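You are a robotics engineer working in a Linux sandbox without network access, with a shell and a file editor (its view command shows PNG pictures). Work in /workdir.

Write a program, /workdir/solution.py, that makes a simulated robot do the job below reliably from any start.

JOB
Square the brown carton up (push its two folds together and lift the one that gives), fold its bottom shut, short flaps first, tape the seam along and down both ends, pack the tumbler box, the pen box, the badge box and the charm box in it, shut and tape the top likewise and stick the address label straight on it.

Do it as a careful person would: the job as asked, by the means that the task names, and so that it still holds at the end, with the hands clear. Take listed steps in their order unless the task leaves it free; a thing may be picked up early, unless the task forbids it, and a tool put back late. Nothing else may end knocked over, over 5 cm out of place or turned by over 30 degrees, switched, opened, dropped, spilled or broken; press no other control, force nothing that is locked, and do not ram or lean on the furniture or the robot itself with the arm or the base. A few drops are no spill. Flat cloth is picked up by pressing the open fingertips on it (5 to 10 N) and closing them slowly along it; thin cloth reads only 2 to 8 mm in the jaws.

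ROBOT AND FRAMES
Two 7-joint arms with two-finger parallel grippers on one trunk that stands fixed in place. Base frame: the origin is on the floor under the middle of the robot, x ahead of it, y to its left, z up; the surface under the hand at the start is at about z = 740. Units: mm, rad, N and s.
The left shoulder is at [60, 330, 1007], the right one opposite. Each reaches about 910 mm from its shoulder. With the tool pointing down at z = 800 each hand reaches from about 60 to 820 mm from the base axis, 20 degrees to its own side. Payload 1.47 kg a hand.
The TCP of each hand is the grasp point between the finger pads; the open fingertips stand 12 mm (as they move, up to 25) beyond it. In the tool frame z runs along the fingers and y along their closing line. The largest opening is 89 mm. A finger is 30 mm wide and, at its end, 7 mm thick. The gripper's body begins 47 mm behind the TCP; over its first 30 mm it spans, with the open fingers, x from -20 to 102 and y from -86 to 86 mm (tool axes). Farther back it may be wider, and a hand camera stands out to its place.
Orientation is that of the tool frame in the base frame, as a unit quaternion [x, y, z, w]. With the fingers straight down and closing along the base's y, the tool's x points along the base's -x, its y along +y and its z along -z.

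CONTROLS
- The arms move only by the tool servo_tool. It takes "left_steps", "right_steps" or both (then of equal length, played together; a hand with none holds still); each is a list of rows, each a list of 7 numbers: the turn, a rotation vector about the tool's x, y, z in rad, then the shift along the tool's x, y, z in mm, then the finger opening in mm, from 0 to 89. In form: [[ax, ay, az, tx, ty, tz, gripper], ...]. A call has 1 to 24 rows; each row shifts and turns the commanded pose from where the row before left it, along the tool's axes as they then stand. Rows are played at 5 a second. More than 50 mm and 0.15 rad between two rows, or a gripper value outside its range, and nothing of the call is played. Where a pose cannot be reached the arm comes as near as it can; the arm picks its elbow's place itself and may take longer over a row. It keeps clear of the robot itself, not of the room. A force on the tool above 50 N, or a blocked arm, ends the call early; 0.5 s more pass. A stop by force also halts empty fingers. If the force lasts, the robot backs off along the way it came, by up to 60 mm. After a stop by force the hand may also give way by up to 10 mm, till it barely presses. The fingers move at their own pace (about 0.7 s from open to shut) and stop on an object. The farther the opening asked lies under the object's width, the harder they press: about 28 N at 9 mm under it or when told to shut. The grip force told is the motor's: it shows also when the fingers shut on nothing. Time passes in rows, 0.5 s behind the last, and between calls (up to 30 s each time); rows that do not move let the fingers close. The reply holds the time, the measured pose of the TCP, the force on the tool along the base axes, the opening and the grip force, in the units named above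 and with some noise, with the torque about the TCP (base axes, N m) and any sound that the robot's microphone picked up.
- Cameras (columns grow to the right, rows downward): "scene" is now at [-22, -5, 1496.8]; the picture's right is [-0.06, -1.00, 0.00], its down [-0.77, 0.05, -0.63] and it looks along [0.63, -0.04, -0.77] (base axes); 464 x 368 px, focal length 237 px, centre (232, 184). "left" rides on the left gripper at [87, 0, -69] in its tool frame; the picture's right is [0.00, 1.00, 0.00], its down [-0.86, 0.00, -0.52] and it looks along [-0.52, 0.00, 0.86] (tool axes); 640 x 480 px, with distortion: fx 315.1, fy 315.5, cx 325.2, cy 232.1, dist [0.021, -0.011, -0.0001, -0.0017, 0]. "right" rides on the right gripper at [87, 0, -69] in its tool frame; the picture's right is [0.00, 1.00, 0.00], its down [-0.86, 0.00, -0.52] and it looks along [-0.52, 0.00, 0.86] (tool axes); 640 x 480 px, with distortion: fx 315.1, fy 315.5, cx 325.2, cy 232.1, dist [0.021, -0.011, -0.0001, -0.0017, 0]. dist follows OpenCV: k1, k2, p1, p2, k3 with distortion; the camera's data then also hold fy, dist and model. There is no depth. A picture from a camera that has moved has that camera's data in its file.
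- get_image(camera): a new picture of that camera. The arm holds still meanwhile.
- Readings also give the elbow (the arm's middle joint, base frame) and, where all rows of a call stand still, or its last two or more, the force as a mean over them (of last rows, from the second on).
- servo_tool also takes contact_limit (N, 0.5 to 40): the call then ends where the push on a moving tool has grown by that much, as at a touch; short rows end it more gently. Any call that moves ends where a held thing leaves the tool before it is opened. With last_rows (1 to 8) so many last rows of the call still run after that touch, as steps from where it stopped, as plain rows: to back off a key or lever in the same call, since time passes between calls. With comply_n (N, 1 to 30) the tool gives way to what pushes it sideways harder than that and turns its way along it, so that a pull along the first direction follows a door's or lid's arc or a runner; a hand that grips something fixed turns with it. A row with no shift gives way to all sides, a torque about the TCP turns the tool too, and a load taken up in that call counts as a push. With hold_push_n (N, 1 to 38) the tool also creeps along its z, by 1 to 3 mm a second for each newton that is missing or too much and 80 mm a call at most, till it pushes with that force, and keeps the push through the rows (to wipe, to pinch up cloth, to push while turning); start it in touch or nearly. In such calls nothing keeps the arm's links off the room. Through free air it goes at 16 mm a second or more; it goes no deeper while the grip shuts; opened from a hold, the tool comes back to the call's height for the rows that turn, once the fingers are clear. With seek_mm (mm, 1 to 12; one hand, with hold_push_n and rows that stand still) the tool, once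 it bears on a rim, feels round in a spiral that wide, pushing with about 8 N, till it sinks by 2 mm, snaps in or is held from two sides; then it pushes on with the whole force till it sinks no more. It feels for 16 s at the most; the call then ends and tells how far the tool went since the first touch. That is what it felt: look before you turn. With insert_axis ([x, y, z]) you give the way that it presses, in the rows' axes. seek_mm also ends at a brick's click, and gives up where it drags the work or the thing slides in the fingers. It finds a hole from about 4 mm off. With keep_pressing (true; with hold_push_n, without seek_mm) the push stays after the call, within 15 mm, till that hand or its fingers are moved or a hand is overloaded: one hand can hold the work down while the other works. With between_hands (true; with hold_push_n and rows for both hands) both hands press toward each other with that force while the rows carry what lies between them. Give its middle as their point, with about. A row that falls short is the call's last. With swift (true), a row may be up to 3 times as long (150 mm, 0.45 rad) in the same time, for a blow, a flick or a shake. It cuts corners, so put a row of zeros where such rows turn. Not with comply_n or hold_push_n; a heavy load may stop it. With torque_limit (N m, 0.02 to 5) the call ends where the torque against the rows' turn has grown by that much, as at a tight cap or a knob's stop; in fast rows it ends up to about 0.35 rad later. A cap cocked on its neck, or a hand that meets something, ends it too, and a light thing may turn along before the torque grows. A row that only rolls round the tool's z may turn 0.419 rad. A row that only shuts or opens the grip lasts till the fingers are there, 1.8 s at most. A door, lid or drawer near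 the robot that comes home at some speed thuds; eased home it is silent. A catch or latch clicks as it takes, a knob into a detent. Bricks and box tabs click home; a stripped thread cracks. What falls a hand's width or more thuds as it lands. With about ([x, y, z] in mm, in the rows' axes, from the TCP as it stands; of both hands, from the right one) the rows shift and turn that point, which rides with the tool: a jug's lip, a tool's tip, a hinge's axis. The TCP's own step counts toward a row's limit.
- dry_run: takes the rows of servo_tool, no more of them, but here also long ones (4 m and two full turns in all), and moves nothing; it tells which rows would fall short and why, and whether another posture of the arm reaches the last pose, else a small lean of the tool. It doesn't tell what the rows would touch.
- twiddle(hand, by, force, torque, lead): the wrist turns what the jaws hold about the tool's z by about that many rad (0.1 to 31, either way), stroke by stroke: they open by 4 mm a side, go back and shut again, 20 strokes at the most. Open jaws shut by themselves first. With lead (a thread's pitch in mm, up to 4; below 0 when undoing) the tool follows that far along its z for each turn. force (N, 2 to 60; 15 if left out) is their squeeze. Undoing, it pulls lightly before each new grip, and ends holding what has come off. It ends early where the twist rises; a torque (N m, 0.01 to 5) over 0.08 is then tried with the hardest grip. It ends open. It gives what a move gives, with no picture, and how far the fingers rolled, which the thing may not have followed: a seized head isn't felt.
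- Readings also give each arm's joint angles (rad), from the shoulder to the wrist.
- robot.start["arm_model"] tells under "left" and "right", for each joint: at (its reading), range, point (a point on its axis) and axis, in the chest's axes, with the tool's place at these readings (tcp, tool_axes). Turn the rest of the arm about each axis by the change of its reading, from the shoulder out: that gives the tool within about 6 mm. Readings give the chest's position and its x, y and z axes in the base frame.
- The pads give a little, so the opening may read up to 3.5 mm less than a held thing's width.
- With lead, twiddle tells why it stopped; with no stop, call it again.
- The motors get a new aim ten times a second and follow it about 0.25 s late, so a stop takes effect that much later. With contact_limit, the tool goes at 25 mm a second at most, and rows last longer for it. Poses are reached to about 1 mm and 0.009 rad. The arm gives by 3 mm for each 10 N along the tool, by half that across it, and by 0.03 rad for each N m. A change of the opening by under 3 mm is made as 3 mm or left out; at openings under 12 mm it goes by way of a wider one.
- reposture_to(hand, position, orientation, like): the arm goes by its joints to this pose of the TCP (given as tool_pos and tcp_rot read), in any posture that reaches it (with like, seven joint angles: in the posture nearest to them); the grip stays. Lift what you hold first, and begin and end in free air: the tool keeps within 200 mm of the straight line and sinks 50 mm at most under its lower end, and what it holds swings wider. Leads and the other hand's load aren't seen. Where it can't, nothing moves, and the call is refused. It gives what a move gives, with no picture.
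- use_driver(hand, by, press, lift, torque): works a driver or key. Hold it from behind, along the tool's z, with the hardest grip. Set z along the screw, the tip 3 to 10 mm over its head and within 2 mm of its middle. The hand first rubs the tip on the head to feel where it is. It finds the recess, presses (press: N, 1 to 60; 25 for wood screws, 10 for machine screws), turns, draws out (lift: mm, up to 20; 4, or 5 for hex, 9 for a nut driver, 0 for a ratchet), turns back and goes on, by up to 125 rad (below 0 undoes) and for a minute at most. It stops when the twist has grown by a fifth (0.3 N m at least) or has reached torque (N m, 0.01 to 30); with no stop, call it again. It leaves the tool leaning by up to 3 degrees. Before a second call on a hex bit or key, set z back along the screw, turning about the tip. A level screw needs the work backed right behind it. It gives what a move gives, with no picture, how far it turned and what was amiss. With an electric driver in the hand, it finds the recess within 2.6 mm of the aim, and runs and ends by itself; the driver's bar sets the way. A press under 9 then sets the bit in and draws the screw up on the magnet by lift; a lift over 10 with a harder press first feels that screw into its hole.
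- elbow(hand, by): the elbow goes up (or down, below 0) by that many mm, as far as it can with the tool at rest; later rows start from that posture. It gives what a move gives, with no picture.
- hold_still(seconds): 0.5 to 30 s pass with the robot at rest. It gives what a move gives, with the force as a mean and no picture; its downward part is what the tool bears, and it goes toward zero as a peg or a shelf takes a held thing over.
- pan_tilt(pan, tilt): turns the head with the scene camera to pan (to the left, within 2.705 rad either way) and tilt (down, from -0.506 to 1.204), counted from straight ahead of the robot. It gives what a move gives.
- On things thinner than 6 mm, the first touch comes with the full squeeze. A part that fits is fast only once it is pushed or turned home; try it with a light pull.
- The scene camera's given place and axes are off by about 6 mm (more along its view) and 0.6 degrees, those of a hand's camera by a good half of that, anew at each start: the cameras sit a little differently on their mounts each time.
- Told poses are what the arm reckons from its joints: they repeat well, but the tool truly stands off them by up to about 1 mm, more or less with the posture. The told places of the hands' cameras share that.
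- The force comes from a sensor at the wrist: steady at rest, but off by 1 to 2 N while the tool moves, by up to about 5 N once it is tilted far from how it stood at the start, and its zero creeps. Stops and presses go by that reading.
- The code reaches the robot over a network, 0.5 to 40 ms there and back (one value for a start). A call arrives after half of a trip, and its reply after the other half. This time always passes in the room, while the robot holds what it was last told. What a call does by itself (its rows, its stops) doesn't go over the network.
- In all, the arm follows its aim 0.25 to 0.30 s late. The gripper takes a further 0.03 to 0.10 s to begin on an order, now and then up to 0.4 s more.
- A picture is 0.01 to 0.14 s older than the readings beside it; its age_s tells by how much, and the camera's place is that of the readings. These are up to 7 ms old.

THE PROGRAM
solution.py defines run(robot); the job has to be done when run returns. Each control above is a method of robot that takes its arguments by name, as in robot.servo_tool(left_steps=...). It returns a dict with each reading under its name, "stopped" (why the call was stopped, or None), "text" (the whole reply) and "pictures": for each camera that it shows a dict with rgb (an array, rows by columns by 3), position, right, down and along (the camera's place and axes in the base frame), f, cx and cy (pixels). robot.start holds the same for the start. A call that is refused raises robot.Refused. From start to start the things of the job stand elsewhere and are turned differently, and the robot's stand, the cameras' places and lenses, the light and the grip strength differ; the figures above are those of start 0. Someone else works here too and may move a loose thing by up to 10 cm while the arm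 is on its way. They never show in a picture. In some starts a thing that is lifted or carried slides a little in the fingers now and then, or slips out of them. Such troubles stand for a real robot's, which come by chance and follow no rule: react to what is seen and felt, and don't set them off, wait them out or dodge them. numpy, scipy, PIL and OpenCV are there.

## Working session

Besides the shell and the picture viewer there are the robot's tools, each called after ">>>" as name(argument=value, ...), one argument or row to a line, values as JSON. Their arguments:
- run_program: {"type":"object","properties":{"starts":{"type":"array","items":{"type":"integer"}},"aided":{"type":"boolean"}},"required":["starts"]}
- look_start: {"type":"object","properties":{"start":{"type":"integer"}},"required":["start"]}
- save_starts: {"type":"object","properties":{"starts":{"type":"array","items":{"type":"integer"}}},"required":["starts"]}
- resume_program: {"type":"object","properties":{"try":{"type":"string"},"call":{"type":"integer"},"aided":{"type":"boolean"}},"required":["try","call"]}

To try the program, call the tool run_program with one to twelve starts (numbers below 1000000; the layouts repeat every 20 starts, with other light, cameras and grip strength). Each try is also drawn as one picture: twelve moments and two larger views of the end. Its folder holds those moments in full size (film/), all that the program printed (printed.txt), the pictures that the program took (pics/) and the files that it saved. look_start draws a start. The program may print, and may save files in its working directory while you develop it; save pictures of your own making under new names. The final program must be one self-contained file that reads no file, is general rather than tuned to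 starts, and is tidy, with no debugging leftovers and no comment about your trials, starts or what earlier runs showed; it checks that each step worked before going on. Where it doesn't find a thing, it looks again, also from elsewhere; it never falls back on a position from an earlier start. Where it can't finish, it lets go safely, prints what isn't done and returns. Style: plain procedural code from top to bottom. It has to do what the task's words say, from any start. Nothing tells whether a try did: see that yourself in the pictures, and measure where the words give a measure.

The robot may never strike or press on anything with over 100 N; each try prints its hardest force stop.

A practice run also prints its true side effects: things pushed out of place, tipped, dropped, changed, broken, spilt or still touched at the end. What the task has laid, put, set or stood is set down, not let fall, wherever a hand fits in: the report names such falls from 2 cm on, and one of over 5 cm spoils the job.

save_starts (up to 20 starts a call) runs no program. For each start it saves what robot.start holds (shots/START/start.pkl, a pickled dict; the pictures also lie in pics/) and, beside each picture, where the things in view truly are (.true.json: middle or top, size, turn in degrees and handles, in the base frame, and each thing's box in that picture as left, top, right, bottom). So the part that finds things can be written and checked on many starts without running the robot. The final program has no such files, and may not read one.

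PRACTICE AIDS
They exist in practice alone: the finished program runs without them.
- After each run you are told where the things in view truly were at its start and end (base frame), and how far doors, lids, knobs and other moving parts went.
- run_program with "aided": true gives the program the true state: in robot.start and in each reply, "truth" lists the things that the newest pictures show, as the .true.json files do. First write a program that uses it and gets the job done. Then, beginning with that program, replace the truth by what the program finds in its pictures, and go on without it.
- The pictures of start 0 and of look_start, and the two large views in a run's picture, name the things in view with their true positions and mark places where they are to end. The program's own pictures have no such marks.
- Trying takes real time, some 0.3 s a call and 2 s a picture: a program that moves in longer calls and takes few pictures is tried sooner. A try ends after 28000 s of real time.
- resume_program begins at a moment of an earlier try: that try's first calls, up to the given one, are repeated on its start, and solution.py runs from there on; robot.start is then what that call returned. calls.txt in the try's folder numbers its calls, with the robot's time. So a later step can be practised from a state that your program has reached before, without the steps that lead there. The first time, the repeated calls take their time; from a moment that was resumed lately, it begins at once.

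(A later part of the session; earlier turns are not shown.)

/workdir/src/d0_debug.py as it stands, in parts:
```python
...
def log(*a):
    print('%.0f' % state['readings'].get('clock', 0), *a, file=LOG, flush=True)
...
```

```bash
cd /workdir; grep -c OK tmp/all.txt; grep -v "OK$" tmp/all.txt | cut -c1-300; grep "\[" tmp/all.txt | cut -c1-250; grep -h SEAT runs/080_*/log.txt | awk '{print $4}' | sort | tr '\n' ' '; echo; grep -h "SWING right" runs/080_*/log.txt | grep -c False; grep "RAISED\|fell short\|CANNOT" runs/080_*/log.txt | cut -c6-200; for s in 254 262; do echo == $s; grep -n -B3 -A1 "RAISED \(touch\|poise\|roll\|hold\)" runs/080_start$s/log.txt | cut -c1-170; grep "SPOT.* gun\|== flip\|== turn_gun\|== tip\|== slide" runs/080_start$s/log.txt | cut -c1-110; done
```

```text
20
6: l:pen Pl Pl Pl Pr [travel<fold_long_flaps<persist: right fell short] Pr Pl Pl Pr Pr Pr l:tum r:tum r:pen r:bad Pr l:cha Pl Pl r:cha Pl Pr Pr Pl Pr Pr Pr [take_posture<take_label<stick_label: left fell short] Pl Pl Pl OK
8: l:pen Pl Pr Pl Pl Pl Pr Pr Pr l:tum r:tum r:pen r:bad Pr r:cha Pr Pr Pl Pr Pr Pr [take_posture<take_label<stick_label: left fell short] Pl Pl Pl OK
10: l:pen Pl Pl Pr Pl Pl Pr Pl Pl Pr Pr Pr Pl l:tum r:tum r:pen r:bad r:cha Pr Pl Pl Pr Pr Pr Pl Pl Pl [cp<cp<travel: left fell short] Pl Pl OK
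12: Pr r:cha Pr Pr Pl Pr Pl Pl Pr Pl Pr Pr Pr Pl l:tum Pl r:tum r:pen r:bad Pr r:cha Pl Pl Pr Pr Pr [take_posture<take_label<stick_label: left fell short] Pl Pl [cp<cp<travel: left fell short] Pl OK
14: Pl drag l:pen Pr Pl Pl Pr [cp<cp<travel: right fell short] Pr Pl Pr Pr Pr Pl l:tum r:tum r:pen r:bad l:cha Pl r:cha Pl Pl Pr Pr Pr Pl Pl Pl Pl OK
17: [cp<cp<travel: left fell short] Pl Pl Pr Pr Pl Pr Pl Pr Pr Pr Pl r:tum r:pen r:bad l:cha r:cha Pl Pl Pr Pr Pr Pl Pl Pl Pl OK
19: Pl Pr Pr [cp<cp<travel: right fell short] Pr Pl Pr Pr Pr l:tum r:tum l:pen r:pen r:bad l:cha Pl r:cha Pl Pl Pr Pr Pr Pl Pl Pl OK
0.373 0.378 0.411 0.416 0.443 0.455 0.466 0.469 0.475 0.480 0.491 0.505 0.517 0.526 0.534 0.550 0.551 0.581 0.584 0.596 0.604 0.607 0.645 0.650 0.651 
0
080_start241/log.txt:28 change_posture<change_posture l [595 136 975] F[-0.1  0.1 -0.1] w88.8  STOP the left arm fell short
080_start244/log.txt:159 CANNOT left ease -0.20 [-1.16, 0.25, 1.98, 2.49, -0.06, -0.06, -0.26] 6 every row is in reach
080_start246/log.txt:26 change_posture<change_posture l [628 242 979] F[-0.8 -0.1  1.5] w88.8  STOP the left arm fell short
080_start254/log.txt:337 RAISED poise_gun RuntimeError('a move was stopped: stopped in row 5 (right hand): the held thing left the tool; the commanded pose is now the measured one') 
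080_start254/log.txt:433 RAISED poise_gun RuntimeError('a move was stopped: stopped in row 9 (right hand): the held thing left the tool; the commanded pose is now the measured one') 
080_start254/log.txt:729 lift_gun<tape_seam r [ 636 -319 1171] F[-0.1  0.  -3.9] w22.0 g28 : snap STOP the right arm fell short
080_start262/log.txt:897 RAISED poise_gun RuntimeError('a move was stopped: stopped in row 4 (right hand): the held thing left the tool; the commanded pose is now the measured one') 
080_start262/log.txt:978 RAISED roll RuntimeError('the gun or the carton has shifted') 
080_start262/log.txt:978 RAISED run_tape RuntimeError('the gun or the carton has shifted') 
080_start265/log.txt:491 CANNOT left ease -0.94 [-0.81, -0.46, 1.59, 2.5, 2.31, 0.63, 1.0] 24 every row is in reach
080_start265/log.txt:1092 CANNOT left ease -12.38 [2.93, -0.4, -2.22, 2.23, -0.5, -0.18, -1.56] 2 every row is in reach
080_start269/log.txt:738 change_posture<change_posture r [ 406 -249 1030] F[0.  1.2 0.7] w43.2  STOP the right arm fell short
080_start269/log.txt:738 POSTURE right [ 0.8  0.2 -0.   2.1 -0.3  0.7 -2.1] [ 2.5 -2.  -0.4  2.2 -1.3  2.5 -3.1] the right arm fell short
== 254
165-336 RESUMED ['left'] stopped in row 5 (right hand): the held thing left the tool; the comma [-1.6  4.4  7.9]
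166-337 poise_gun<tape_seam l [507 -82 948] F[-2.   5.1 24.7] w79.2  
167-337 poise_gun<tape_seam r [ 587 -618  952] F[ 0.3 -0.4 -0.3] w0.0 g21  STOP stopped in row 5 (right hand): the held thing left the tool; the commanded pose is now the
168:337 RAISED poise_gun RuntimeError('a move was stopped: stopped in row 5 (right hand): the held thing left the tool; the commanded pose is now the measured one') 
169-337 == lift_gun 928.5
--
233-431 RESUMED ['left'] stopped in row 9 (right hand): the held thing left the tool; the comma [-1.5  3.7  7.2]
234-433 poise_gun<tape_seam l [508 -80 948] F[-4.2  6.8 27.3] w80.0  
235-433 poise_gun<tape_seam r [ 595 -568 1023] F[ 0.1 -0.5 -0.1] w0.0 g22  STOP stopped in row 9 (right hand): the held thing left the tool; the commanded pose is now the
236:433 RAISED poise_gun RuntimeError('a move was stopped: stopped in row 9 (right hand): the held thing left the tool; the commanded pose is now the measured one') 
237-433 == lift_gun 928.5
8 SPOT v01 gun [ 649.6 -601.2] 13.0 form 0 UNCLEAR true [624.0, -591.0, 769.0] 10.0
13 SPOT v02 gun [ 628. -595.] 10.3 form 0 clear true [624.0, -591.0, 769.0] 10.0
320 SPOT v16 gun [ 629.  -594.4] 370.1 form 0 clear 
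348 SPOT v18 gun [ 611.2 -625.2] 21.9 form 0 clear true [607.0, -623.0, 769.0] 22.0
351 SPOT v19 gun [ 610.8 -625.6] 21.6 form 0 clear true [607.0, -623.0, 769.0] 22.0
384 SPOT v21 gun [ 633.2 -599.8] 9.9 form 0 clear true [629.0, -596.0, 769.0] 10.0
413 SPOT v23 gun [ 634.4 -599.7] 370.1 form 0 clear 
444 SPOT v25 gun [ 552.9 -686.2] -47.9 form 2 clear 
448 SPOT v26 gun [ 553.9 -686.9] -44.3 form 2 clear 
451 SPOT v27 gun [ 555.1 -687. ] -44.4 form 2 clear 
451 == tip_gun_over
451 == slide gun 8
470 SPOT v28 gun [ 548.6 -696.5] 131.4 form 2 clear true [598.0, -765.0, 786.0] -50.0
474 SPOT v29 gun [ 546.  -696.2] 129.0 form 2 clear 
474 == tip_gun_over
474 == slide gun 8
490 SPOT v30 gun [ 571.9 -782. ] 315.5 form 1 clear true [569.0, -783.0, 767.0] -45.0
490 == turn_gun_round
504 == flip_gun -1
557 SPOT v32 gun [ 654.5 -620.6] 0.8 form 0 clear true [650.0, -618.0, 769.0] 0.0
592 SPOT v34 gun [ 633.3 -598.2] 10.1 form 0 clear true [630.0, -595.0, 769.0] 10.0
624 SPOT v36 gun [ 633.7 -597.6] 370.1 form 0 clear 
754 SPOT v39 gun [ 634.  -598.5] 10.5 form 0 clear true [630.0, -595.0, 769.0] 10.0
772 == flip_carton
1254 SPOT v67 gun [ 633.8 -598.8] 370.3 form 0 clear 
1385 SPOT v70 gun [ 634.5 -597.6] 10.7 form 0 clear 
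== 262
521-895 RESUMED ['left'] stopped in row 4 (right hand): the held thing left the tool; the comma [-1.7  2.7  6.5]
522-897 poise_gun<tape_seam l [ 446 -162  862] F[-4.5  6.3 27. ] w80.3  
523-897 poise_gun<tape_seam r [ 491 -540  937] F[-0.3 -0.8 -0.9] w0.0 g20  STOP stopped in row 4 (right hand): the held thing left the tool; the commanded pose is now the
524:897 RAISED poise_gun RuntimeError('a move was stopped: stopped in row 4 (right hand): the held thing left the tool; the commanded pose is now the measured one') 
525-897 == lift_gun 845.5
--
582-977 roll<run_tape r [ 622 -488  892] F[ 0.  -1.  -4.9] w22.1 g27 | l [ 444.6 -161.8  863.7] F[-2.3  3.5 21.4] T[0.4 0.1 0.6]  
583-978 roll<run_tape r [ 620 -483  892] F[ 1.3 -1.2 -5. ] w22.1 g28 | l [ 444.6 -161.8  863.7] F[-2.4  3.5 21.4] T[0.5 0.1 0.3]  
584-978 roll<run_tape r [ 617 -477  892] F[ 2.7  0.4 -4.8] w22.1 g28 | l [ 444.6 -161.8  863.7] F[-2.2  3.3 21.3] T[0.5 0.1 0.4]  
585:978 RAISED roll RuntimeError('the gun or the carton has shifted') 
586-978 RAISED run_tape RuntimeError('the gun or the carton has shifted') 
10 SPOT v01 gun [ 541.  -524.8] -4.4 form 0 clear true [536.0, -523.0, 769.0] -5.0
15 SPOT v02 gun [ 534.7 -523.3] 355.2 form 0 clear true [536.0, -523.0, 769.0] -5.0
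266 SPOT v16 gun [ 537.1 -526.2] 355.4 form 0 clear 
402 SPOT v19 gun [ 537.9 -526.1] -4.4 form 0 clear true [537.0, -523.0, 769.0] -5.0
415 == flip_carton
879 SPOT v51 gun [ 538.2 -526.2] -4.2 form 0 clear 
912 SPOT v53 gun [ 519.9 -543. ] 5.5 form 0 clear true [518.0, -541.0, 769.0] 4.0
941 SPOT v55 gun [ 519.6 -543.1] 5.0 form 0 clear 
1012 SPOT v58 gun [ 534.2 -528.9] -4.6 form 0 clear true [533.0, -526.0, 769.0] -5.0
1038 SPOT v60 gun [ 534.  -528.7] 355.2 form 0 clear 
1173 SPOT v63 gun [ 536.9 -525.4] 355.6 form 0 clear true [536.0, -523.0, 769.0] -5.0
```

```bash
cd /workdir; sed -n 526,586p runs/080_start262/log.txt | grep -v "bear_down\|set_jaws" | sed 's/stopped in row/row/' | cut -c1-165; grep "SPOT.* carton" runs/080_start262/log.txt | tail -6 | cut -c1-140; echo; grep -B4 -A5 "729 lift_gun" runs/080_start254/log.txt | cut -c1-220; echo; grep -B7 -A8 "738 change_posture" runs/080_start269/log.txt | cut -c1-200
```

```text
897 == lay_gun_down
899 back_off<lay_gun_down r [ 478 -538  951] F[ 0.  -1.3 -0.6] w55.9  
900 back_off<lay_gun_down r [ 478 -538  951] F[-0.2 -1.3 -0.5] w55.9  
902 RESUMED ['left'] row 5 (left hand): the held thing left the tool; the comman [-0.1  0.  -0.3]
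903 back_off<tape_seam l [ 445 -160  948] F[-0.1 -0.1 -0.1] w76.4  
903 back_off<tape_seam l [ 445 -160  948] F[-0.1 -0.1 -0.1] w76.4  
903 == keep_gun_at_home
907 travel<park l [ 330  460 1020] F[-1.1  0.2 -0.5] w76.4  
912 travel<look r [ 486 -504 1031] F[-0.5 -0.8  0. ] w88.9  
912 SPOT v53 gun [ 519.9 -543. ] 5.5 form 0 clear true [518.0, -541.0, 769.0] 4.0
912 == is_taped 845.5
916 travel<look r [ 434 -244 1056] F[-0.5 -0.4 -0.6] w88.9  
916 SPOT v54 carton [ 483.8 -233.3] 118.3 form 0 clear true [ 486.5 -234.   792. ] 119.0 kbf=90 ktf=53 kw=90 ftf=52 lbf=90 ltf=88 lw=90 rtf=88 rw=90
916 == tape_share
916    -> tape_share 0.1
916    -> is_taped False
916 == centre_carton 845.5
916 == bridge_flaps 845.5
919 travel<park r [ 330 -581 1019] F[-0.2 -0.7 -0.3] w88.9  
920 take_posture<bridge_flaps l [ 330  460 1020] F[-0.8  0.4 -0.7] w76.4  
926 SWING left [-2.5  1.4  2.4  2.7 -0.8  1.4 -0.8] [ 0.7  0.2  0.2  1.9  0.1  0.6 -0.3] True
927 travel<bridge_flaps l [ 446 -164  953] F[-0.2  0.3  0.2] w76.4  
928 ELBOW left [ 144.2  242.1 1278.9] [ 144.2  242.1 1278.9] [0.74, 0.25, 0.16, 1.99, 0.12, 0.39, -0.28]
932 bridge_flaps<persist l [ 443 -160  865] F[-1.1  1.8  8.9] w78.0  
934 RESUMED ['left'] row 2 (left hand): the held thing left the tool; the comman [-1.1  2.1  5.4]
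938 == take_gun
941 travel<look r [ 473 -521 1032] F[ 0.1 -0.5 -0.1] w88.9  
941 SPOT v55 gun [ 519.6 -543.1] 5.0 form 0 clear 
946 SWING right [-0.3 -0.4 -0.1  2.4 -0.1  0.7  0.1] [-0.7 -0.4  0.   2.5  0.9  0.6  1.8] True
947 travel<take_gun r [ 462 -566  912] F[-0.4 -1.  -0.5] w55.9  
948 take_gun<tape_seam r [ 462 -566  828] F[-0.1 -1.4 -0.3] w55.9  
951 take_gun<tape_seam r [ 475 -564  773] F[-1.2 -1.7 -0.1] w55.9  
954 take_gun<tape_seam r [ 475 -563  823] F[-0.3 -1.1 -2.9] w22.1  
954 == poise_gun 845.5
956 poise_gun<tape_seam r [ 453 -566 1021] F[-0.6 -1.5 -4.7] w22.1 g28  
961 SWING right [-0.7 -0.4  0.   2.5  0.9  0.6  1.9] [ 1.1 -1.  -1.   2.4 -1.4  0.7  0.1] True
964 poise_gun<tape_seam r [ 564 -384 1106] F[-0.2 -0.7 -4.3] w22.1 g28  
965 ELBOW right [  74.1 -622.  1061. ] [  71.  -620.1 1070.8] [1.44, -1.41, -1.25, 2.0, -0.42, 1.01, 0.1]
966 == run_tape 845.5
966 == touch_right_end 845.5
968 touch_right_end<run_tape r [ 643 -528  983] F[-0.2 -1.1 -4.8] w22.1 g28  
973 touch_right_end<run_tape r [ 644 -528  891] F[-0.7 -1.2 -4.8] w22.1 g28 | l [ 444.6 -161.8  863.7] F[-2.4  3.7 21.6] T[0.6 0.2 0.1]  
976 touch_right_end<run_tape r [ 624 -492  892] F[-0.4 -1.2 -5.2] w22.1 g28 | l [ 444.6 -161.8  863.7] F[-2.2  3.6 21.4] T[0.5 0.3 0.5]  
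976    -> touch_right_end 12.5
976 == allow_for_slide 12.482906441639832
976    -> allow_for_slide 12.5
976 == roll 7.482906441639832
977 roll<run_tape r [ 622 -488  892] F[ 0.  -1.  -4.9] w22.1 g27 | l [ 444.6 -161.8  863.7] F[-2.3  3.5 21.4] T[0.4 0.1 0.6]  
978 roll<run_tape r [ 620 -483  892] F[ 1.3 -1.2 -5. ] w22.1 g28 | l [ 444.6 -161.8  863.7] F[-2.4  3.5 21.4] T[0.5 0.1 0.3]  
978 roll<run_tape r [ 617 -477  892] F[ 2.7  0.4 -4.8] w22.1 g28 | l [ 444.6 -161.8  863.7] F[-2.2  3.3 21.3] T[0.5 0.1 0.4]  
978 RAISED roll RuntimeError('the gun or the carton has shifted') 
978 RAISED run_tape RuntimeError('the gun or the carton has shifted') 
734 SPOT v44 carton [ 485.  -233.4] 119.4 form 0 clear true [ 486.5 -233.5  792. ] 119.0 kbf=90 ktf=1 kw=90 ftf=0 lbf=90 ltf=-0 lw=90 rtf=0 
774 SPOT v49 carton [ 484.6 -233.2] 118.9 form 0 clear true [ 486.5 -233.5  792. ] 119.0 kbf=90 ktf=1 kw=90 ftf=0 lbf=90 ltf=-0 lw=90 rtf=0 
856 SPOT v50 carton [ 485.1 -233.7] 118.7 form 0 clear true [ 486.  -233.5  792. ] 119.0 kbf=90 ktf=49 kw=90 ftf=50 lbf=90 ltf=88 lw=90 rtf=
916 SPOT v54 carton [ 483.8 -233.3] 118.3 form 0 clear true [ 486.5 -234.   792. ] 119.0 kbf=90 ktf=53 kw=90 ftf=52 lbf=90 ltf=88 lw=90 rtf=
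1016 SPOT v59 carton [ 486.3 -235.9] 118.3 form 0 clear true [ 487.  -235.5  792. ] 118.0 kbf=90 ktf=53 kw=90 ftf=52 lbf=90 ltf=88 lw=90 rtf
1177 SPOT v64 carton [ 488.4 -236.5] 119.3 form 0 clear true [ 489.5 -237.   792. ] 119.0 kbf=90 ktf=90 kw=90 ftf=90 lbf=90 ltf=90 lw=90 rtf

724 == lift_gun 928.5
724 SEAT v38 0.526
725 back_off<lift_gun r [399 110 981] F[ 0.2 -0.6 -4. ] w22.4 g28  
726 back_off<lift_gun r [ 423   65 1127] F[-0.4 -0.6 -4.1] w22.0 g28 : rip 
729 lift_gun<tape_seam r [ 636 -319 1171] F[-0.1  0.  -3.9] w22.0 g28 : snap STOP the right arm fell short
729    joints [[1.68, -1.1, -1.06, 2.02, -1.5, 1.03, 0.15]] [array([ 629.6, -303.4, 1188.8])] 53]
heard: snap
729 == lay_gun_down
734 SWING right [ 1.7 -1.1 -1.1  2.  -1.5  1.   0.1] [-0.4  0.  -0.1  2.1  0.8  0.4  2. ] True
735 travel<lay_gun_down r [ 586 -619 1001] F[ 0.  -0.7 -4.8] w22.0 g28  

727 seize<carry r [477  31 806] F[-0.9  0.7 -0.5] w69.7  
729 seize<carry r [487  30 770] F[-0.8  0.4  0.2] w69.7  
731 set_jaws<seize r [486  30 770] F[-1.   0.3  0.1] w47.5  
732 seize<carry r [481  30 789] F[-0.6 -0.2 -0.4] w47.5  
733 seize<carry r [458  30 877] F[-0.6  0.3 -0.5] w47.5  
733    -> seize True
735 change_posture<change_posture r [ 458   30 1029] F[-0.8  0.3 -0.3] w47.2  
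738 change_posture<change_posture r [ 406 -249 1030] F[0.  1.2 0.7] w43.2  STOP the right arm fell short
738    joints [[2.49, -2.02, -0.42, 2.19, -1.28, 2.49, -3.06]] [array([ 467.7, -181.1,  989.7])] 4]
738 POSTURE right [ 0.8  0.2 -0.   2.1 -0.3  0.7 -2.1] [ 2.5 -2.  -0.4  2.2 -1.3  2.5 -3.1] the right arm fell short
747 change_posture<change_posture r [ 468 -182  990] F[0.5 0.9 0.3] w43.2  
747 POSTURE right [ 2.5 -2.  -0.4  2.2 -1.3  2.5 -3.1] [ 0.9 -0.1 -0.6  2.1  0.2  1.2  1.2] 
748 set_jaws<release r [ 468 -180  990] F[0.6 1.1 0.9] w57.2  
750 back_off<carry r [ 468 -180 1030] F[0.6 0.8 0. ] w57.2  
750 == inside charm box
752 travel<look r [ 451 -249 1089] F[-0.6  0.2  0.2] w88.8  
```

```bash
cd /workdir; awk '$2>730 && $2<752' runs/080_start269/calls.txt | tr '\n' ';'; echo; awk '$1>=700 && $1<=860' runs/080_start269/log.txt | sed 's/stopped in row/row/' | cut -c1-150 | head -70; sed -n 1,162p src/p4_boxes.py
```

```text
354 731.0 s servo_tool;355 732.1 s servo_tool;356 733.3 s servo_tool;357 734.8 s servo_tool;358 735.4 s reposture_to;359 738.4 s servo_tool;360 743.9 s reposture_to;361 746.6 s servo_tool;362 746.7 s dry_run;363 748.4 s servo_tool;364 749.6 s servo_tool;
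700 seize<carry l [806 107 772] F[0.  0.9 0.3] w69.9  
701 set_jaws<seize l [806 107 771] F[-0.3  1.   0.1] w47.5  
703 seize<carry l [796 110 789] F[-0.1  1.1  0.1] w47.5  
704 seize<carry l [753 121 868] F[-0.5  1.  -0.2] w47.5  
704    -> seize True
707 travel<carry l [477  31 841] F[-0.1  1.1  0. ] w47.5  
707 == lower left
710 lower<carry l [477  30 784] F[-0.3  1.  -0.2] w47.5  
713 lower<carry l [478  30 771] F[-0.4  0.8  0.2] w47.5  STOP row 11 (left hand): the force on the tool changed by as much as was asked; the commanded
713    -> lower -0.3
714 set_jaws<release l [478  30 771] F[-0.4  0.8 -0.1] w56.7  
716 back_off<carry l [478  30 881] F[-0.5  1.   0.1] w56.7  
717 travel<look l [446  60 995] F[-0.3  1.4  0.1] w88.8  
717 SPOT v37 charm box [490.6  32.8] -1.4 form 0 clear true [490.0, 30.0, 752.0] 0.0
717    -> move_aside True
717 == carry charm box right (180, 15, 0) 960 41.0
717 == seize right charm box (180, 15, 0)
721 travel<park l [ 330  460 1019] F[-0.6  1.   0.4] w88.8  
725 travel<seize r [457  34 876] F[-0.6  0.4  0. ] w69.7  
725 SPOT v38 charm box [492.1  29.9] -0.7 form 0 clear true [490.0, 30.0, 752.0] 0.0
727 seize<carry r [477  31 806] F[-0.9  0.7 -0.5] w69.7  
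729 seize<carry r [487  30 770] F[-0.8  0.4  0.2] w69.7  
731 set_jaws<seize r [486  30 770] F[-1.   0.3  0.1] w47.5  
732 seize<carry r [481  30 789] F[-0.6 -0.2 -0.4] w47.5  
733 seize<carry r [458  30 877] F[-0.6  0.3 -0.5] w47.5  
733    -> seize True
735 change_posture<change_posture r [ 458   30 1029] F[-0.8  0.3 -0.3] w47.2  
738 change_posture<change_posture r [ 406 -249 1030] F[0.  1.2 0.7] w43.2  STOP the right arm fell short
738    joints [[2.49, -2.02, -0.42, 2.19, -1.28, 2.49, -3.06]] [array([ 467.7, -181.1,  989.7])] 4]
738 POSTURE right [ 0.8  0.2 -0.   2.1 -0.3  0.7 -2.1] [ 2.5 -2.  -0.4  2.2 -1.3  2.5 -3.1] the right arm fell short
747 change_posture<change_posture r [ 468 -182  990] F[0.5 0.9 0.3] w43.2  
747 POSTURE right [ 2.5 -2.  -0.4  2.2 -1.3  2.5 -3.1] [ 0.9 -0.1 -0.6  2.1  0.2  1.2  1.2] 
748 set_jaws<release r [ 468 -180  990] F[0.6 1.1 0.9] w57.2  
750 back_off<carry r [ 468 -180 1030] F[0.6 0.8 0. ] w57.2  
750 == inside charm box
752 travel<look r [ 451 -249 1089] F[-0.6  0.2  0.2] w88.8  
752    -> inside False
754 travel<look r [ 451 -249 1141] F[-0.9  0.6  0.1] w88.8  
754 SPOT v40 carton [ 499.9 -241.8] 119.0 form 0 clear true [ 499.5 -242.   792. ] 119.0 kbf=90 ktf=1 kw=90 ftf=-0 lbf=90 ltf=0 lw=90 rtf=-0 rw=90
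757 travel<park r [ 330 -579 1021] F[-0.8  0.7 -0.1] w88.8  
760 travel<look l [450  60 995] F[-0.8  1.   0.2] w88.8  
760 SPOT v41 charm box [461.4  32.9] 0.7 form 0 clear true [461.0, 31.0, 752.0] 0.0
763 travel<look l [ 493   78 1071] F[-0.5  0.8  0.1] w88.8  
763 SPOT v42 charm box [459.7  33.1] 0.7 form 0 clear true [461.0, 31.0, 752.0] 0.0
763 == carry charm box right (180, 15, 0) 960 41.0
763 == seize right charm box (180, 15, 0)
767 travel<park l [ 330  459 1019] F[-0.4  1.   0.1] w88.8  
772 change_posture<change_posture r [427  33 876] F[-0.7  0.3 -0.3] w69.9  
772 POSTURE right [ 0.7 -1.5 -0.9  2.4 -1.   1.5 -1. ] [ 1.1  0.2 -0.3  2.2 -0.2  0.6 -2.1] 
772 SPOT v43 charm box [462.7  30.6] 0.7 form 0 clear true [461.0, 31.0, 752.0] 0.0
774 seize<carry r [448  31 806] F[-0.7  0.3 -0.2] w69.9  
776 seize<carry r [456  31 770] F[-0.6  0.2  0. ] w69.9  
778 set_jaws<seize r [457  31 770] F[-1.1  0.   2.2] w47.5  
779 seize<carry r [451  31 789] F[-0.9  0.3 -0.3] w47.5  
780 seize<carry r [427  30 876] F[-0.9  0.3 -0.2] w47.5  
780    -> seize True
782 change_posture<change_posture r [ 427   31 1028] F[-0.5  0.5 -0.5] w47.5  
788 change_posture<change_posture r [ 466 -182  989] F[0.5 1.  0.1] w47.5  
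788 POSTURE right [ 1.1  0.2 -0.3  2.2 -0.2  0.6 -2.1] [ 0.4 -0.1 -0.2  2.1  0.3  1.2  1.2] 
788 == lower right
795 lower<carry r [ 467 -182  837] F[0.9 1.2 0.4] w47.5  STOP row 5 (right hand): the force on the tool changed by as much as was asked; the commanded
795    -> lower 30.0
796 set_jaws<release r [ 467 -182  837] F[0.6 0.9 0.3] w56.7  
799 back_off<carry r [ 467 -182 1030] F[ 0.3  1.2 -0.1] w56.7  
799 == inside charm box
802 travel<look r [ 449 -251 1088] F[-1.3  0.5  0.5] w88.8  
802    -> inside True
804 travel<look r [ 449 -250 1140] F[-1.   0.1  0.2] w88.8  
804 SPOT v45 carton [ 499.8 -242. ] -61.3 form 0 clear true [ 499.5 -242.   792. ] 119.0 kbf=90 ktf=1 kw=90 ftf=-0 lbf=90 ltf=0 lw=90 rtf=-0 rw=90
806 == fold_flaps 845.5


# ---------------------------------------------------------------- carrying boxes

SQUEEZE = 4     # how far the jaws are told to shut beyond a box's width; more would dent the tumbler box


def grip_on(box, grasp, wider=0):
    """A grasp is the camera's side from the box's heading, the lean and the shift toward that side."""
    side, lean, shift = grasp
    toward = heading(box['turn'] + side)
    axes = frame(-Z * cos(lean) - toward * sin(lean), toward)
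    width = box['size'][int(side % 180 == 0)]
    tips = box['at'] + shift * toward + (max(4, box['size'][2] - 32) + 15 * abs(sin(lean))) * Z
    return opened(tips_at(tips, axes, width), min(89, width + wider))


def over(pose, height=110):
    return shifted(pose, -height * pose[1][:, 2])


def grasps_of(box):
    for side in (0, 180, 90, 270):
        length, width = box['size'][:2] if side % 180 == 0 else box['size'][1::-1]
        if width < 75:
            for shift in (0, -30, 30, -55, 55) if length > 100 else (0,):
                for lean in (0, -15, 15, -30, -42):
                    yield side, lean, shift


def grip_room(hand, name, box, grasp):
    """The clearance of a grasp from all other things, less a margin for each touch at this box; 0 if it is beyond the arm."""
    pose = grip_on(box, grasp, 22)
    if not 300 < max(stretch(hand, pose), stretch(hand, over(pose))) < 700:
        return 0
    return clearance([over(pose, height) for height in (0, 25, 50, 80, 110)], others(name)) - 4 * state['touches'].count(name)


def grip_path(box, grasp):
    return [over(grip_on(box, grasp, 22)), grip_on(box, grasp, 22)]


def packing_grasp(name, box, room):
    """The handiest grasp for the right hand with that much room, or None.

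    In the carton the camera has to point inward, and the hand has to lean away from the end wall.
    """
    lean, handy = (0, 70) if box['size'][0] > 100 else (15, -15)
    sides = (0, 180, 90, 270) if box['size'][0] == box['size'][1] else (0, 180)
    for grasp in [(side, lean, 0) for side in sorted(sides, key=lambda side: abs(wrap(box['turn'] + side - handy)))]:
        if grip_room('right', name, box, grasp) > room and reachable('right', grip_path(box, grasp), 0.08 + room / 100):
            return grasp
    return None


def is_free(name, goal, gap=25):
    body, (near, left) = points_of(goal), state['table']
    return min(body[:, 0].min() - near + 5, left + 5 - body[:, 1].max(), gaps(body, others(name)).min()) > gap


def hemmed_in(name, box):
    """Whether the carton, once it stands at the work place, would keep both hands from gripping a box."""
    carton = [block(state['work place'], WORK_TURN, (LENGTH, WIDTH, 188))]
    return gaps(points_of(box), carton).min() < 75 and not any(
        grip_room(hand, name, box, grasp) > 10 and clearance(filled_in(grip_path(box, grasp)), carton) > 10
        for hand in HANDS for grasp in grasps_of(box))


def plan_move(name, *rooms):
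    """A hand, a grasp (at the box's middle if possible) and a free place outside the room for the work, or None.

    At that place the right hand has one of these rooms to take the box for packing; a room of 0 waives that.
    """
    box, (near, left) = things[name], state['table']
    options = [(min(15, grip_room(hand, name, box, grasp)), hand, grasp) for hand in HANDS for grasp in grasps_of(box)
               if state['touches'].count((name, hand, grasp)) < 2]
    options.sort(key=lambda option: abs(option[2][1]) / 10 + abs(option[2][2]) / 20 - option[0])
    goals = [block((x, y), turn, box['size']) for x in np.arange(near + 60, near + 430, 30)
             for y in np.arange(-150, left - 60, 30) for turn in range(0, 180, 30)]
    goals = [goal for goal in goals if is_free(name, goal) and gaps(state['work room'], [goal]).min() > 20]
    goals.sort(key=lambda goal: abs(np.linalg.norm((goal['at'] - shoulder('right'))[:2]) - 560))
    for centred in (True, False):
        grips = [(hand, grasp) for room, hand, grasp in options if room > 5 and centred == (grasp[2] == 0)]
        grips = [(hand, grasp) for hand, grasp in grips[:10] if reachable(hand, grip_path(box, grasp))]
        for room, goal, (hand, grasp) in itertools.product(rooms, goals, grips):
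            if (grip_room(hand, name, goal, grasp) > 10 and (not room or packing_grasp(name, goal, room))
                    and not hemmed_in(name, goal) and reachable(hand, grip_path(goal, grasp))):
                return hand, grasp, goal
    return None


def ways_out(name):
    """The shifts that bring a box which cannot be gripped to a place where it can, those to an open place first."""
    box = things[name]
    room = min(8, gaps(points_of(box), others(name)).min() - 1)
    wide = itertools.product([25], [18], (40, 80, 120, 160, 200), range(60, 301, 15))
    tight = itertools.product([8], [10], (20, 35, 50, 80, 120), range(0, 360, 15))
    for gap, grip, distance, toward in itertools.chain(wide, tight):
        shift = distance * heading(toward)
        goal = dict(box, at=box['at'] + shift)
        if (is_free(name, goal, gap) and gaps(points_of(box) + np.linspace(0, shift, 9)[:, None], others(name)).min() >= room
                and any(grip_room(hand, name, goal, grasp) >= grip for hand in HANDS for grasp in grasps_of(goal))):
            yield shift


def slide(name, shifts, newtons):
    """Presses the fingertips on top of a thing and draws it by the first of these shifts that a hand can make, if any."""
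    thing = things[name]
    for farthest, shift in itertools.product((700, 722), shifts):
        options = []
        for hand, lean, aside, camera in itertools.product(HANDS, (15, 30, 45, 0), (0, -35, 35, -70, 70), (0, 90, -90)):
            outward = bearing(thing['at'] - shoulder(hand)) + aside
            axes = frame(heading(outward) * sin(lean) - Z * cos(lean), heading(outward + camera))
            first = tips_on(thing['at'] + thing['size'][2] * Z, Z, axes, 0)
            path = [shifted(first, 30 * Z), first, shifted(first, shift)]
            if max(stretch(hand, pose) for pose in path) < farthest:
                options.append((clearance(filled_in(path), others(name)), hand, path))
        for room, hand, path in sorted(options, key=lambda option: -min(option[0], 25))[:4]:
            if room > 6 and reachable(hand, path):
                make_way(hand, *path)
                insist(travel(hand, *path))
                bear_down(hand, path[1], newtons)
                go(hand, shifted(aim(hand), shift), step=8)
                back_off(hand, shifted(aim(hand), 30 * Z))
                things[name] = dict(thing, at=thing['at'] + shift)
                return True
    return False


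def seize(hand, name, grasp, onward):
    """Takes a box after a last look at it. False if it was not there or did not stay in the jaws."""
    box = things[name]
    make_way(hand, grip_on(box, grasp), *onward)
    insist(travel(hand, *grip_path(box, grasp)))
    found = spot(picture(hand), name)
    if not found or found['form'] != box['form'] or np.linalg.norm(found['at'] - box['at']) > 15:
        return False
    period = 90 if box['size'][0] == box['size'][1] else 180
    if found['clear']:
        box.update(at=found['at'], turn=box['turn'] + wrap(found['turn'] - box['turn'], period))
    grip, width = grip_on(box, grasp, 22), grip_on(box, grasp)[2]
    stopped = go(hand, over(grip), over(grip, 25 + box['size'][2] / 2), step=25) or go(hand, grip, contact_limit=8)
    if not stopped:
        grip = opened(grip, width - SQUEEZE)
        set_jaws(hand, grip[2])
        stopped = holds(hand, width) and (go(hand, over(grip, 20), step=7) or go(hand, over(grip)))
        if holds(hand, width) and not stopped:
            state['load'][hand] = (points_of(things.pop(name)) - grip[0]) @ grip[1]
            return True
        if holds(hand, width):
            lower(hand, grip)
    if stopped and 'held thing left' not in stopped:
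        state['touches'] += [name, (name, hand, grasp)]
    set_jaws(hand, min(89, width + 22))
    back_off(hand, over(aim(hand)))
    return False


def holds(hand, width):
    return abs(reading(hand, 'width') + 1 - width) < 5 and reading(hand, 'finger_force') > 4
```

```bash
cd /workdir; python3 - <<'E'
import glob,re
for d in sorted(glob.glob('runs/080_*')):
    L=open(d+'/log.txt').read().split('\n'); C=[l.split() for l in open(d+'/calls.txt')]
    out=[]
    for i,l in enumerate(L):
        if 'SWING right' in l and 'poise_gun' in L[i-1]:
            t0=int(L[i-1].split()[0]); t1=int(l.split()[0])
            n=[c for c in C if t0+0.5<float(c[1])<=t1+0.5 and 'repost' in c[3]]
            out.append('%d:%s'%(len(n),l.split('] ')[1].replace('  ',' ')+']'))
    sh=[re.search(r'r \[(.*?)\]',l)[1].split() for l in L if ' lift_gun<tape_seam r' in l]
    print(d[-3:],out,sh)
E
sed -n 192,330p src/p4_boxes.py
```

```text
241 ['1:[ 1.2 -0.9 -1.  2.2 -1.2 0.7 -0.1]', '1:[ 1.2 -1. -1.1 2.3 -1.4 0.7 0.1]'] [['588', '-363', '1188'], ['574', '-366', '1107']]
243 ['2:[ 1.1 -0.9 -1.  2.2 -1.1 0.7 -0.1]', '1:[ 1.2 -1. -1.1 2.3 -1.4 0.7 0. ]'] [['584', '-392', '1189'], ['575', '-384', '1106']]
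244 ['2:[ 1.2 -0.9 -1.  2.2 -1.1 0.7 -0.1]', '1:[ 1.2 -1. -1.1 2.3 -1.4 0.7 0.1]'] [['586', '-384', '1189'], ['573', '-385', '1106']]
246 ['2:[ 1.4 -0.8 -1.  2.1 -1.2 0.8 0. ]', '2:[ 1.3 -0.9 -1.1 2.3 -1.4 0.6 0.2]'] [['614', '-334', '1188'], ['601', '-338', '1107']]
247 ['2:[ 1.2 -0.9 -1.  2.1 -1.1 0.7 -0.1]', '1:[ 1.2 -1. -1.1 2.3 -1.4 0.7 0.1]'] [['587', '-382', '1189'], ['576', '-382', '1107']]
254 ['2:[ 1.5 -0.8 -1.1 2. -1.2 0.8 0.1]', '2:[ 1.4 -0.8 -1.2 2.2 -1.4 0.6 0.3]'] [['636', '-319', '1171'], ['621', '-302', '1107']]
256 ['2:[ 1.2 -0.9 -1.  2.2 -1.1 0.7 -0.1]', '1:[ 1.2 -1. -1.1 2.3 -1.4 0.7 0.1]'] [['583', '-378', '1190'], ['574', '-379', '1106']]
258 ['2:[ 1.4 -0.8 -1.  2.1 -1.2 0.8 0. ]', '2:[ 1.3 -0.9 -1.1 2.3 -1.4 0.6 0.2]'] [['614', '-332', '1188'], ['602', '-335', '1106']]
259 ['2:[ 1.3 -0.9 -1.  2.1 -1.2 0.8 -0. ]', '2:[ 1.3 -1. -1.1 2.3 -1.4 0.6 0.1]'] [['602', '-384', '1189'], ['600', '-382', '1104']]
262 ['1:[ 1.2 -0.9 -0.9 2.2 -1.1 0.8 -0.1]', '1:[ 1.1 -1. -1.  2.4 -1.4 0.7 0.1]', '1:[ 1.1 -1. -1.1 2.4 -1.4 0.7 0.1]'] [['573', '-378', '1190'], ['564', '-384', '1108'], ['565', '-386', '1106']]
265 ['1:[ 1.3 -0.9 -0.9 2.2 -1.2 0.8 0. ]', '1:[ 1.2 -0.9 -1.  2.4 -1.4 0.7 0.2]'] [['577', '-337', '1189'], ['570', '-337', '1107']]
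269 ['1:[ 1.1 -0.8 -0.9 2.2 -1.1 0.7 -0.1]', '1:[ 1.2 -1. -1.1 2.3 -1.4 0.7 0. ]'] [['581', '-396', '1190'], ['579', '-393', '1106']]
    back_off(hand, shifted(aim(hand), max(0, above[0][2] + 40 - aim(hand)[0][2]) * Z))
    things[name] = dict(goal, form=source['form'])


def move_aside(name):
    """Carries or slides a box to a better place and looks at it again. False if there is no way to do that."""
    plan = plan_move(name, 16, 7) or plan_move(name, 0)
    if plan:
        carry(name, *plan, TABLE + 70, 18)
    moved = bool(plan) or slide(name, list(itertools.islice(ways_out(name), 40)), 7)
    find(name)
    if plan and np.linalg.norm(things[name]['at'] - plan[2]['at']) > 20:
        review_boxes()
    return moved


def make_room_for(name):
    """Moves another box out of a place where the right hand could take this one."""
    work_room = state['work room']
    for other in [other for other in BOXES if other in things and other != name]:
        box = things.pop(other)
        plan = plan_move(name, 16, 7)
        things[other] = box
        if plan:
            state['work room'] = np.vstack([work_room, points_of(dict(plan[2], size=plan[2]['size'] + 50 * Y))])
            move_aside(other)
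            state['work room'] = work_room
            return


def lay_flat(name):
    """Takes a box that stands on end by its top and tips it over a bottom edge; if there is no room, moves it."""
    box = things[name]
    for hand, side in itertools.product(HANDS, (90, 270, 0, 180)):
        grasp, way = (side, 45, 0), -heading(box['turn'] + side)
        depth, width = box['size'][:2] if side % 180 == 0 else box['size'][1::-1]
        edge, (place, axes, opening) = box['at'] + way * depth / 2, grip_on(box, grasp, -SQUEEZE)
        turns = [spin(np.cross(Z, way), angle) for angle in range(0, 91, 15)]
        arc = [(edge + turn @ (place - edge), turn @ axes, opening) for turn in turns]
        path = [opened(pose, width + 22) for pose in (over(arc[0]), *arc, over(arc[-1]))]
        goal = block(edge + way * box['size'][2] / 2, bearing(way), (box['size'][2], width, depth))
        if is_free(name, goal) and clearance(path, others(name)) > 10 and reachable(hand, path):
            make_way(hand, *path)
            insist(travel(hand, *path))
            if not go(hand, path[1], contact_limit=8):
                set_jaws(hand, opening)
                go(hand, *arc, step=10, twist=4)
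            set_jaws(hand, width + 22)
            back_off(hand, over(aim(hand)))
            things[name] = goal
            return find(name)
    return move_aside(name)


def clear_work_room(points):
    """Moves the boxes that stand in the room which the next steps need, and where it can those that stand close to it."""
    state['work room'] = points[points[:, 2] < TABLE + 90]
    for _ in range(10):
        in_the_way = [name for name in BOXES if gaps(state['work room'], [things[name]]).min() < 8 or hemmed_in(name, things[name])]
        if not any(move_aside(name) for name in in_the_way):
            break
    if gaps(state['work room'], [things[name] for name in BOXES]).min() < 0:
        raise RuntimeError('the boxes could not be moved out of the way')


def keep_work_room():
    """Someone may have put a box into that room meanwhile."""
    if review_boxes():
        clear_work_room(state['work room'])


# ---------------------------------------------------------------- packing

def in_carton(along, across, height):
    """A point from the carton's middle: along its seam, across it away from the robot, and at a height."""
    carton = things['carton']
    return point(carton['at'] + along * heading(carton['turn']) + across * heading(carton['turn'] - 90), height)


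def push_to_near_wall():
    """Slides the tumbler box from the middle of the carton to its near wall, which makes room for the others."""
    along, across = heading(things['carton']['turn']), heading(things['carton']['turn'] - 90)
    path = [tips_at(in_carton(-33, place, height), frame(-Z * cos(tilt) + across * sin(tilt), along), 0)
            for place, height, tilt in ((52, 960, 20), (52, 810, 20), (52, 785, 20), (42, 782, 14), (34, 778, 6),
                                        (26, 772, 0), (15, 770, -5), (0, 770, -8), (-17, 770, -8), (-8, 775, -4), (0, 980, 0))]
    insist(travel('right', *path))
    if not go('right', path[1], step=15) and not go('right', path[2], contact_limit=6):
        go('right', *path[3:-2], step=5, contact_limit=10)
        back_off('right', path[-2])
    back_off('right', shifted(aim('right'), (1005 - aim('right')[0][2]) * Z))


def inside(name):
    """Whether a box shows within the carton's walls, seen from above."""
    view = look('right', in_carton(0, 0, TABLE + 187), 260)
    floor = np.array([[in_carton(along, across, TABLE + 40) for along in range(-120, 121, 4)] for across in range(-84, 85, 4)])
    return 16 * sample(view, coloured(view, name), floor).sum() > 500


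def pack(name, along, height):
    """Sets a box down in the carton; the long ones go to its right end and the small ones to its left."""
    across = {'tumbler box': -4, 'pen box': 12}.get(name, 0)
    for _ in range(8):
        box = things[name]
        if box['size'][2] > 60:
            lay_flat(name)
            continue
        grasp = packing_grasp(name, box, 7)
        if grasp is None:
            if not plan_move(name, 7):
                make_room_for(name)
            move_aside(name)
            continue
        goal = dict(box, at=in_carton(along, across, height), turn=things['carton']['turn'] - 180 * (along > 0) - grasp[0])
        carry(name, 'right', grasp, goal, TABLE + 220, TABLE + 102 - height - box['size'][2])
        if inside(name):
            return things.pop(name)
        things[name] = box
        find_carton()
        find(name)
        review_boxes()
    raise RuntimeError('the %s could not be packed' % name)


def pack_boxes():
    floor = TABLE + 7
    state['work room'] = points_of(dict(things['carton'], size=things['carton']['size'] + 20))
    review_boxes()
    pack('tumbler box', -33, floor)
    push_to_near_wall()
    pack('pen box', -33, floor)
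    badge = pack('badge box', 82, floor)
    pack('charm box', 74, floor + badge['size'][2])
    find_carton()
```

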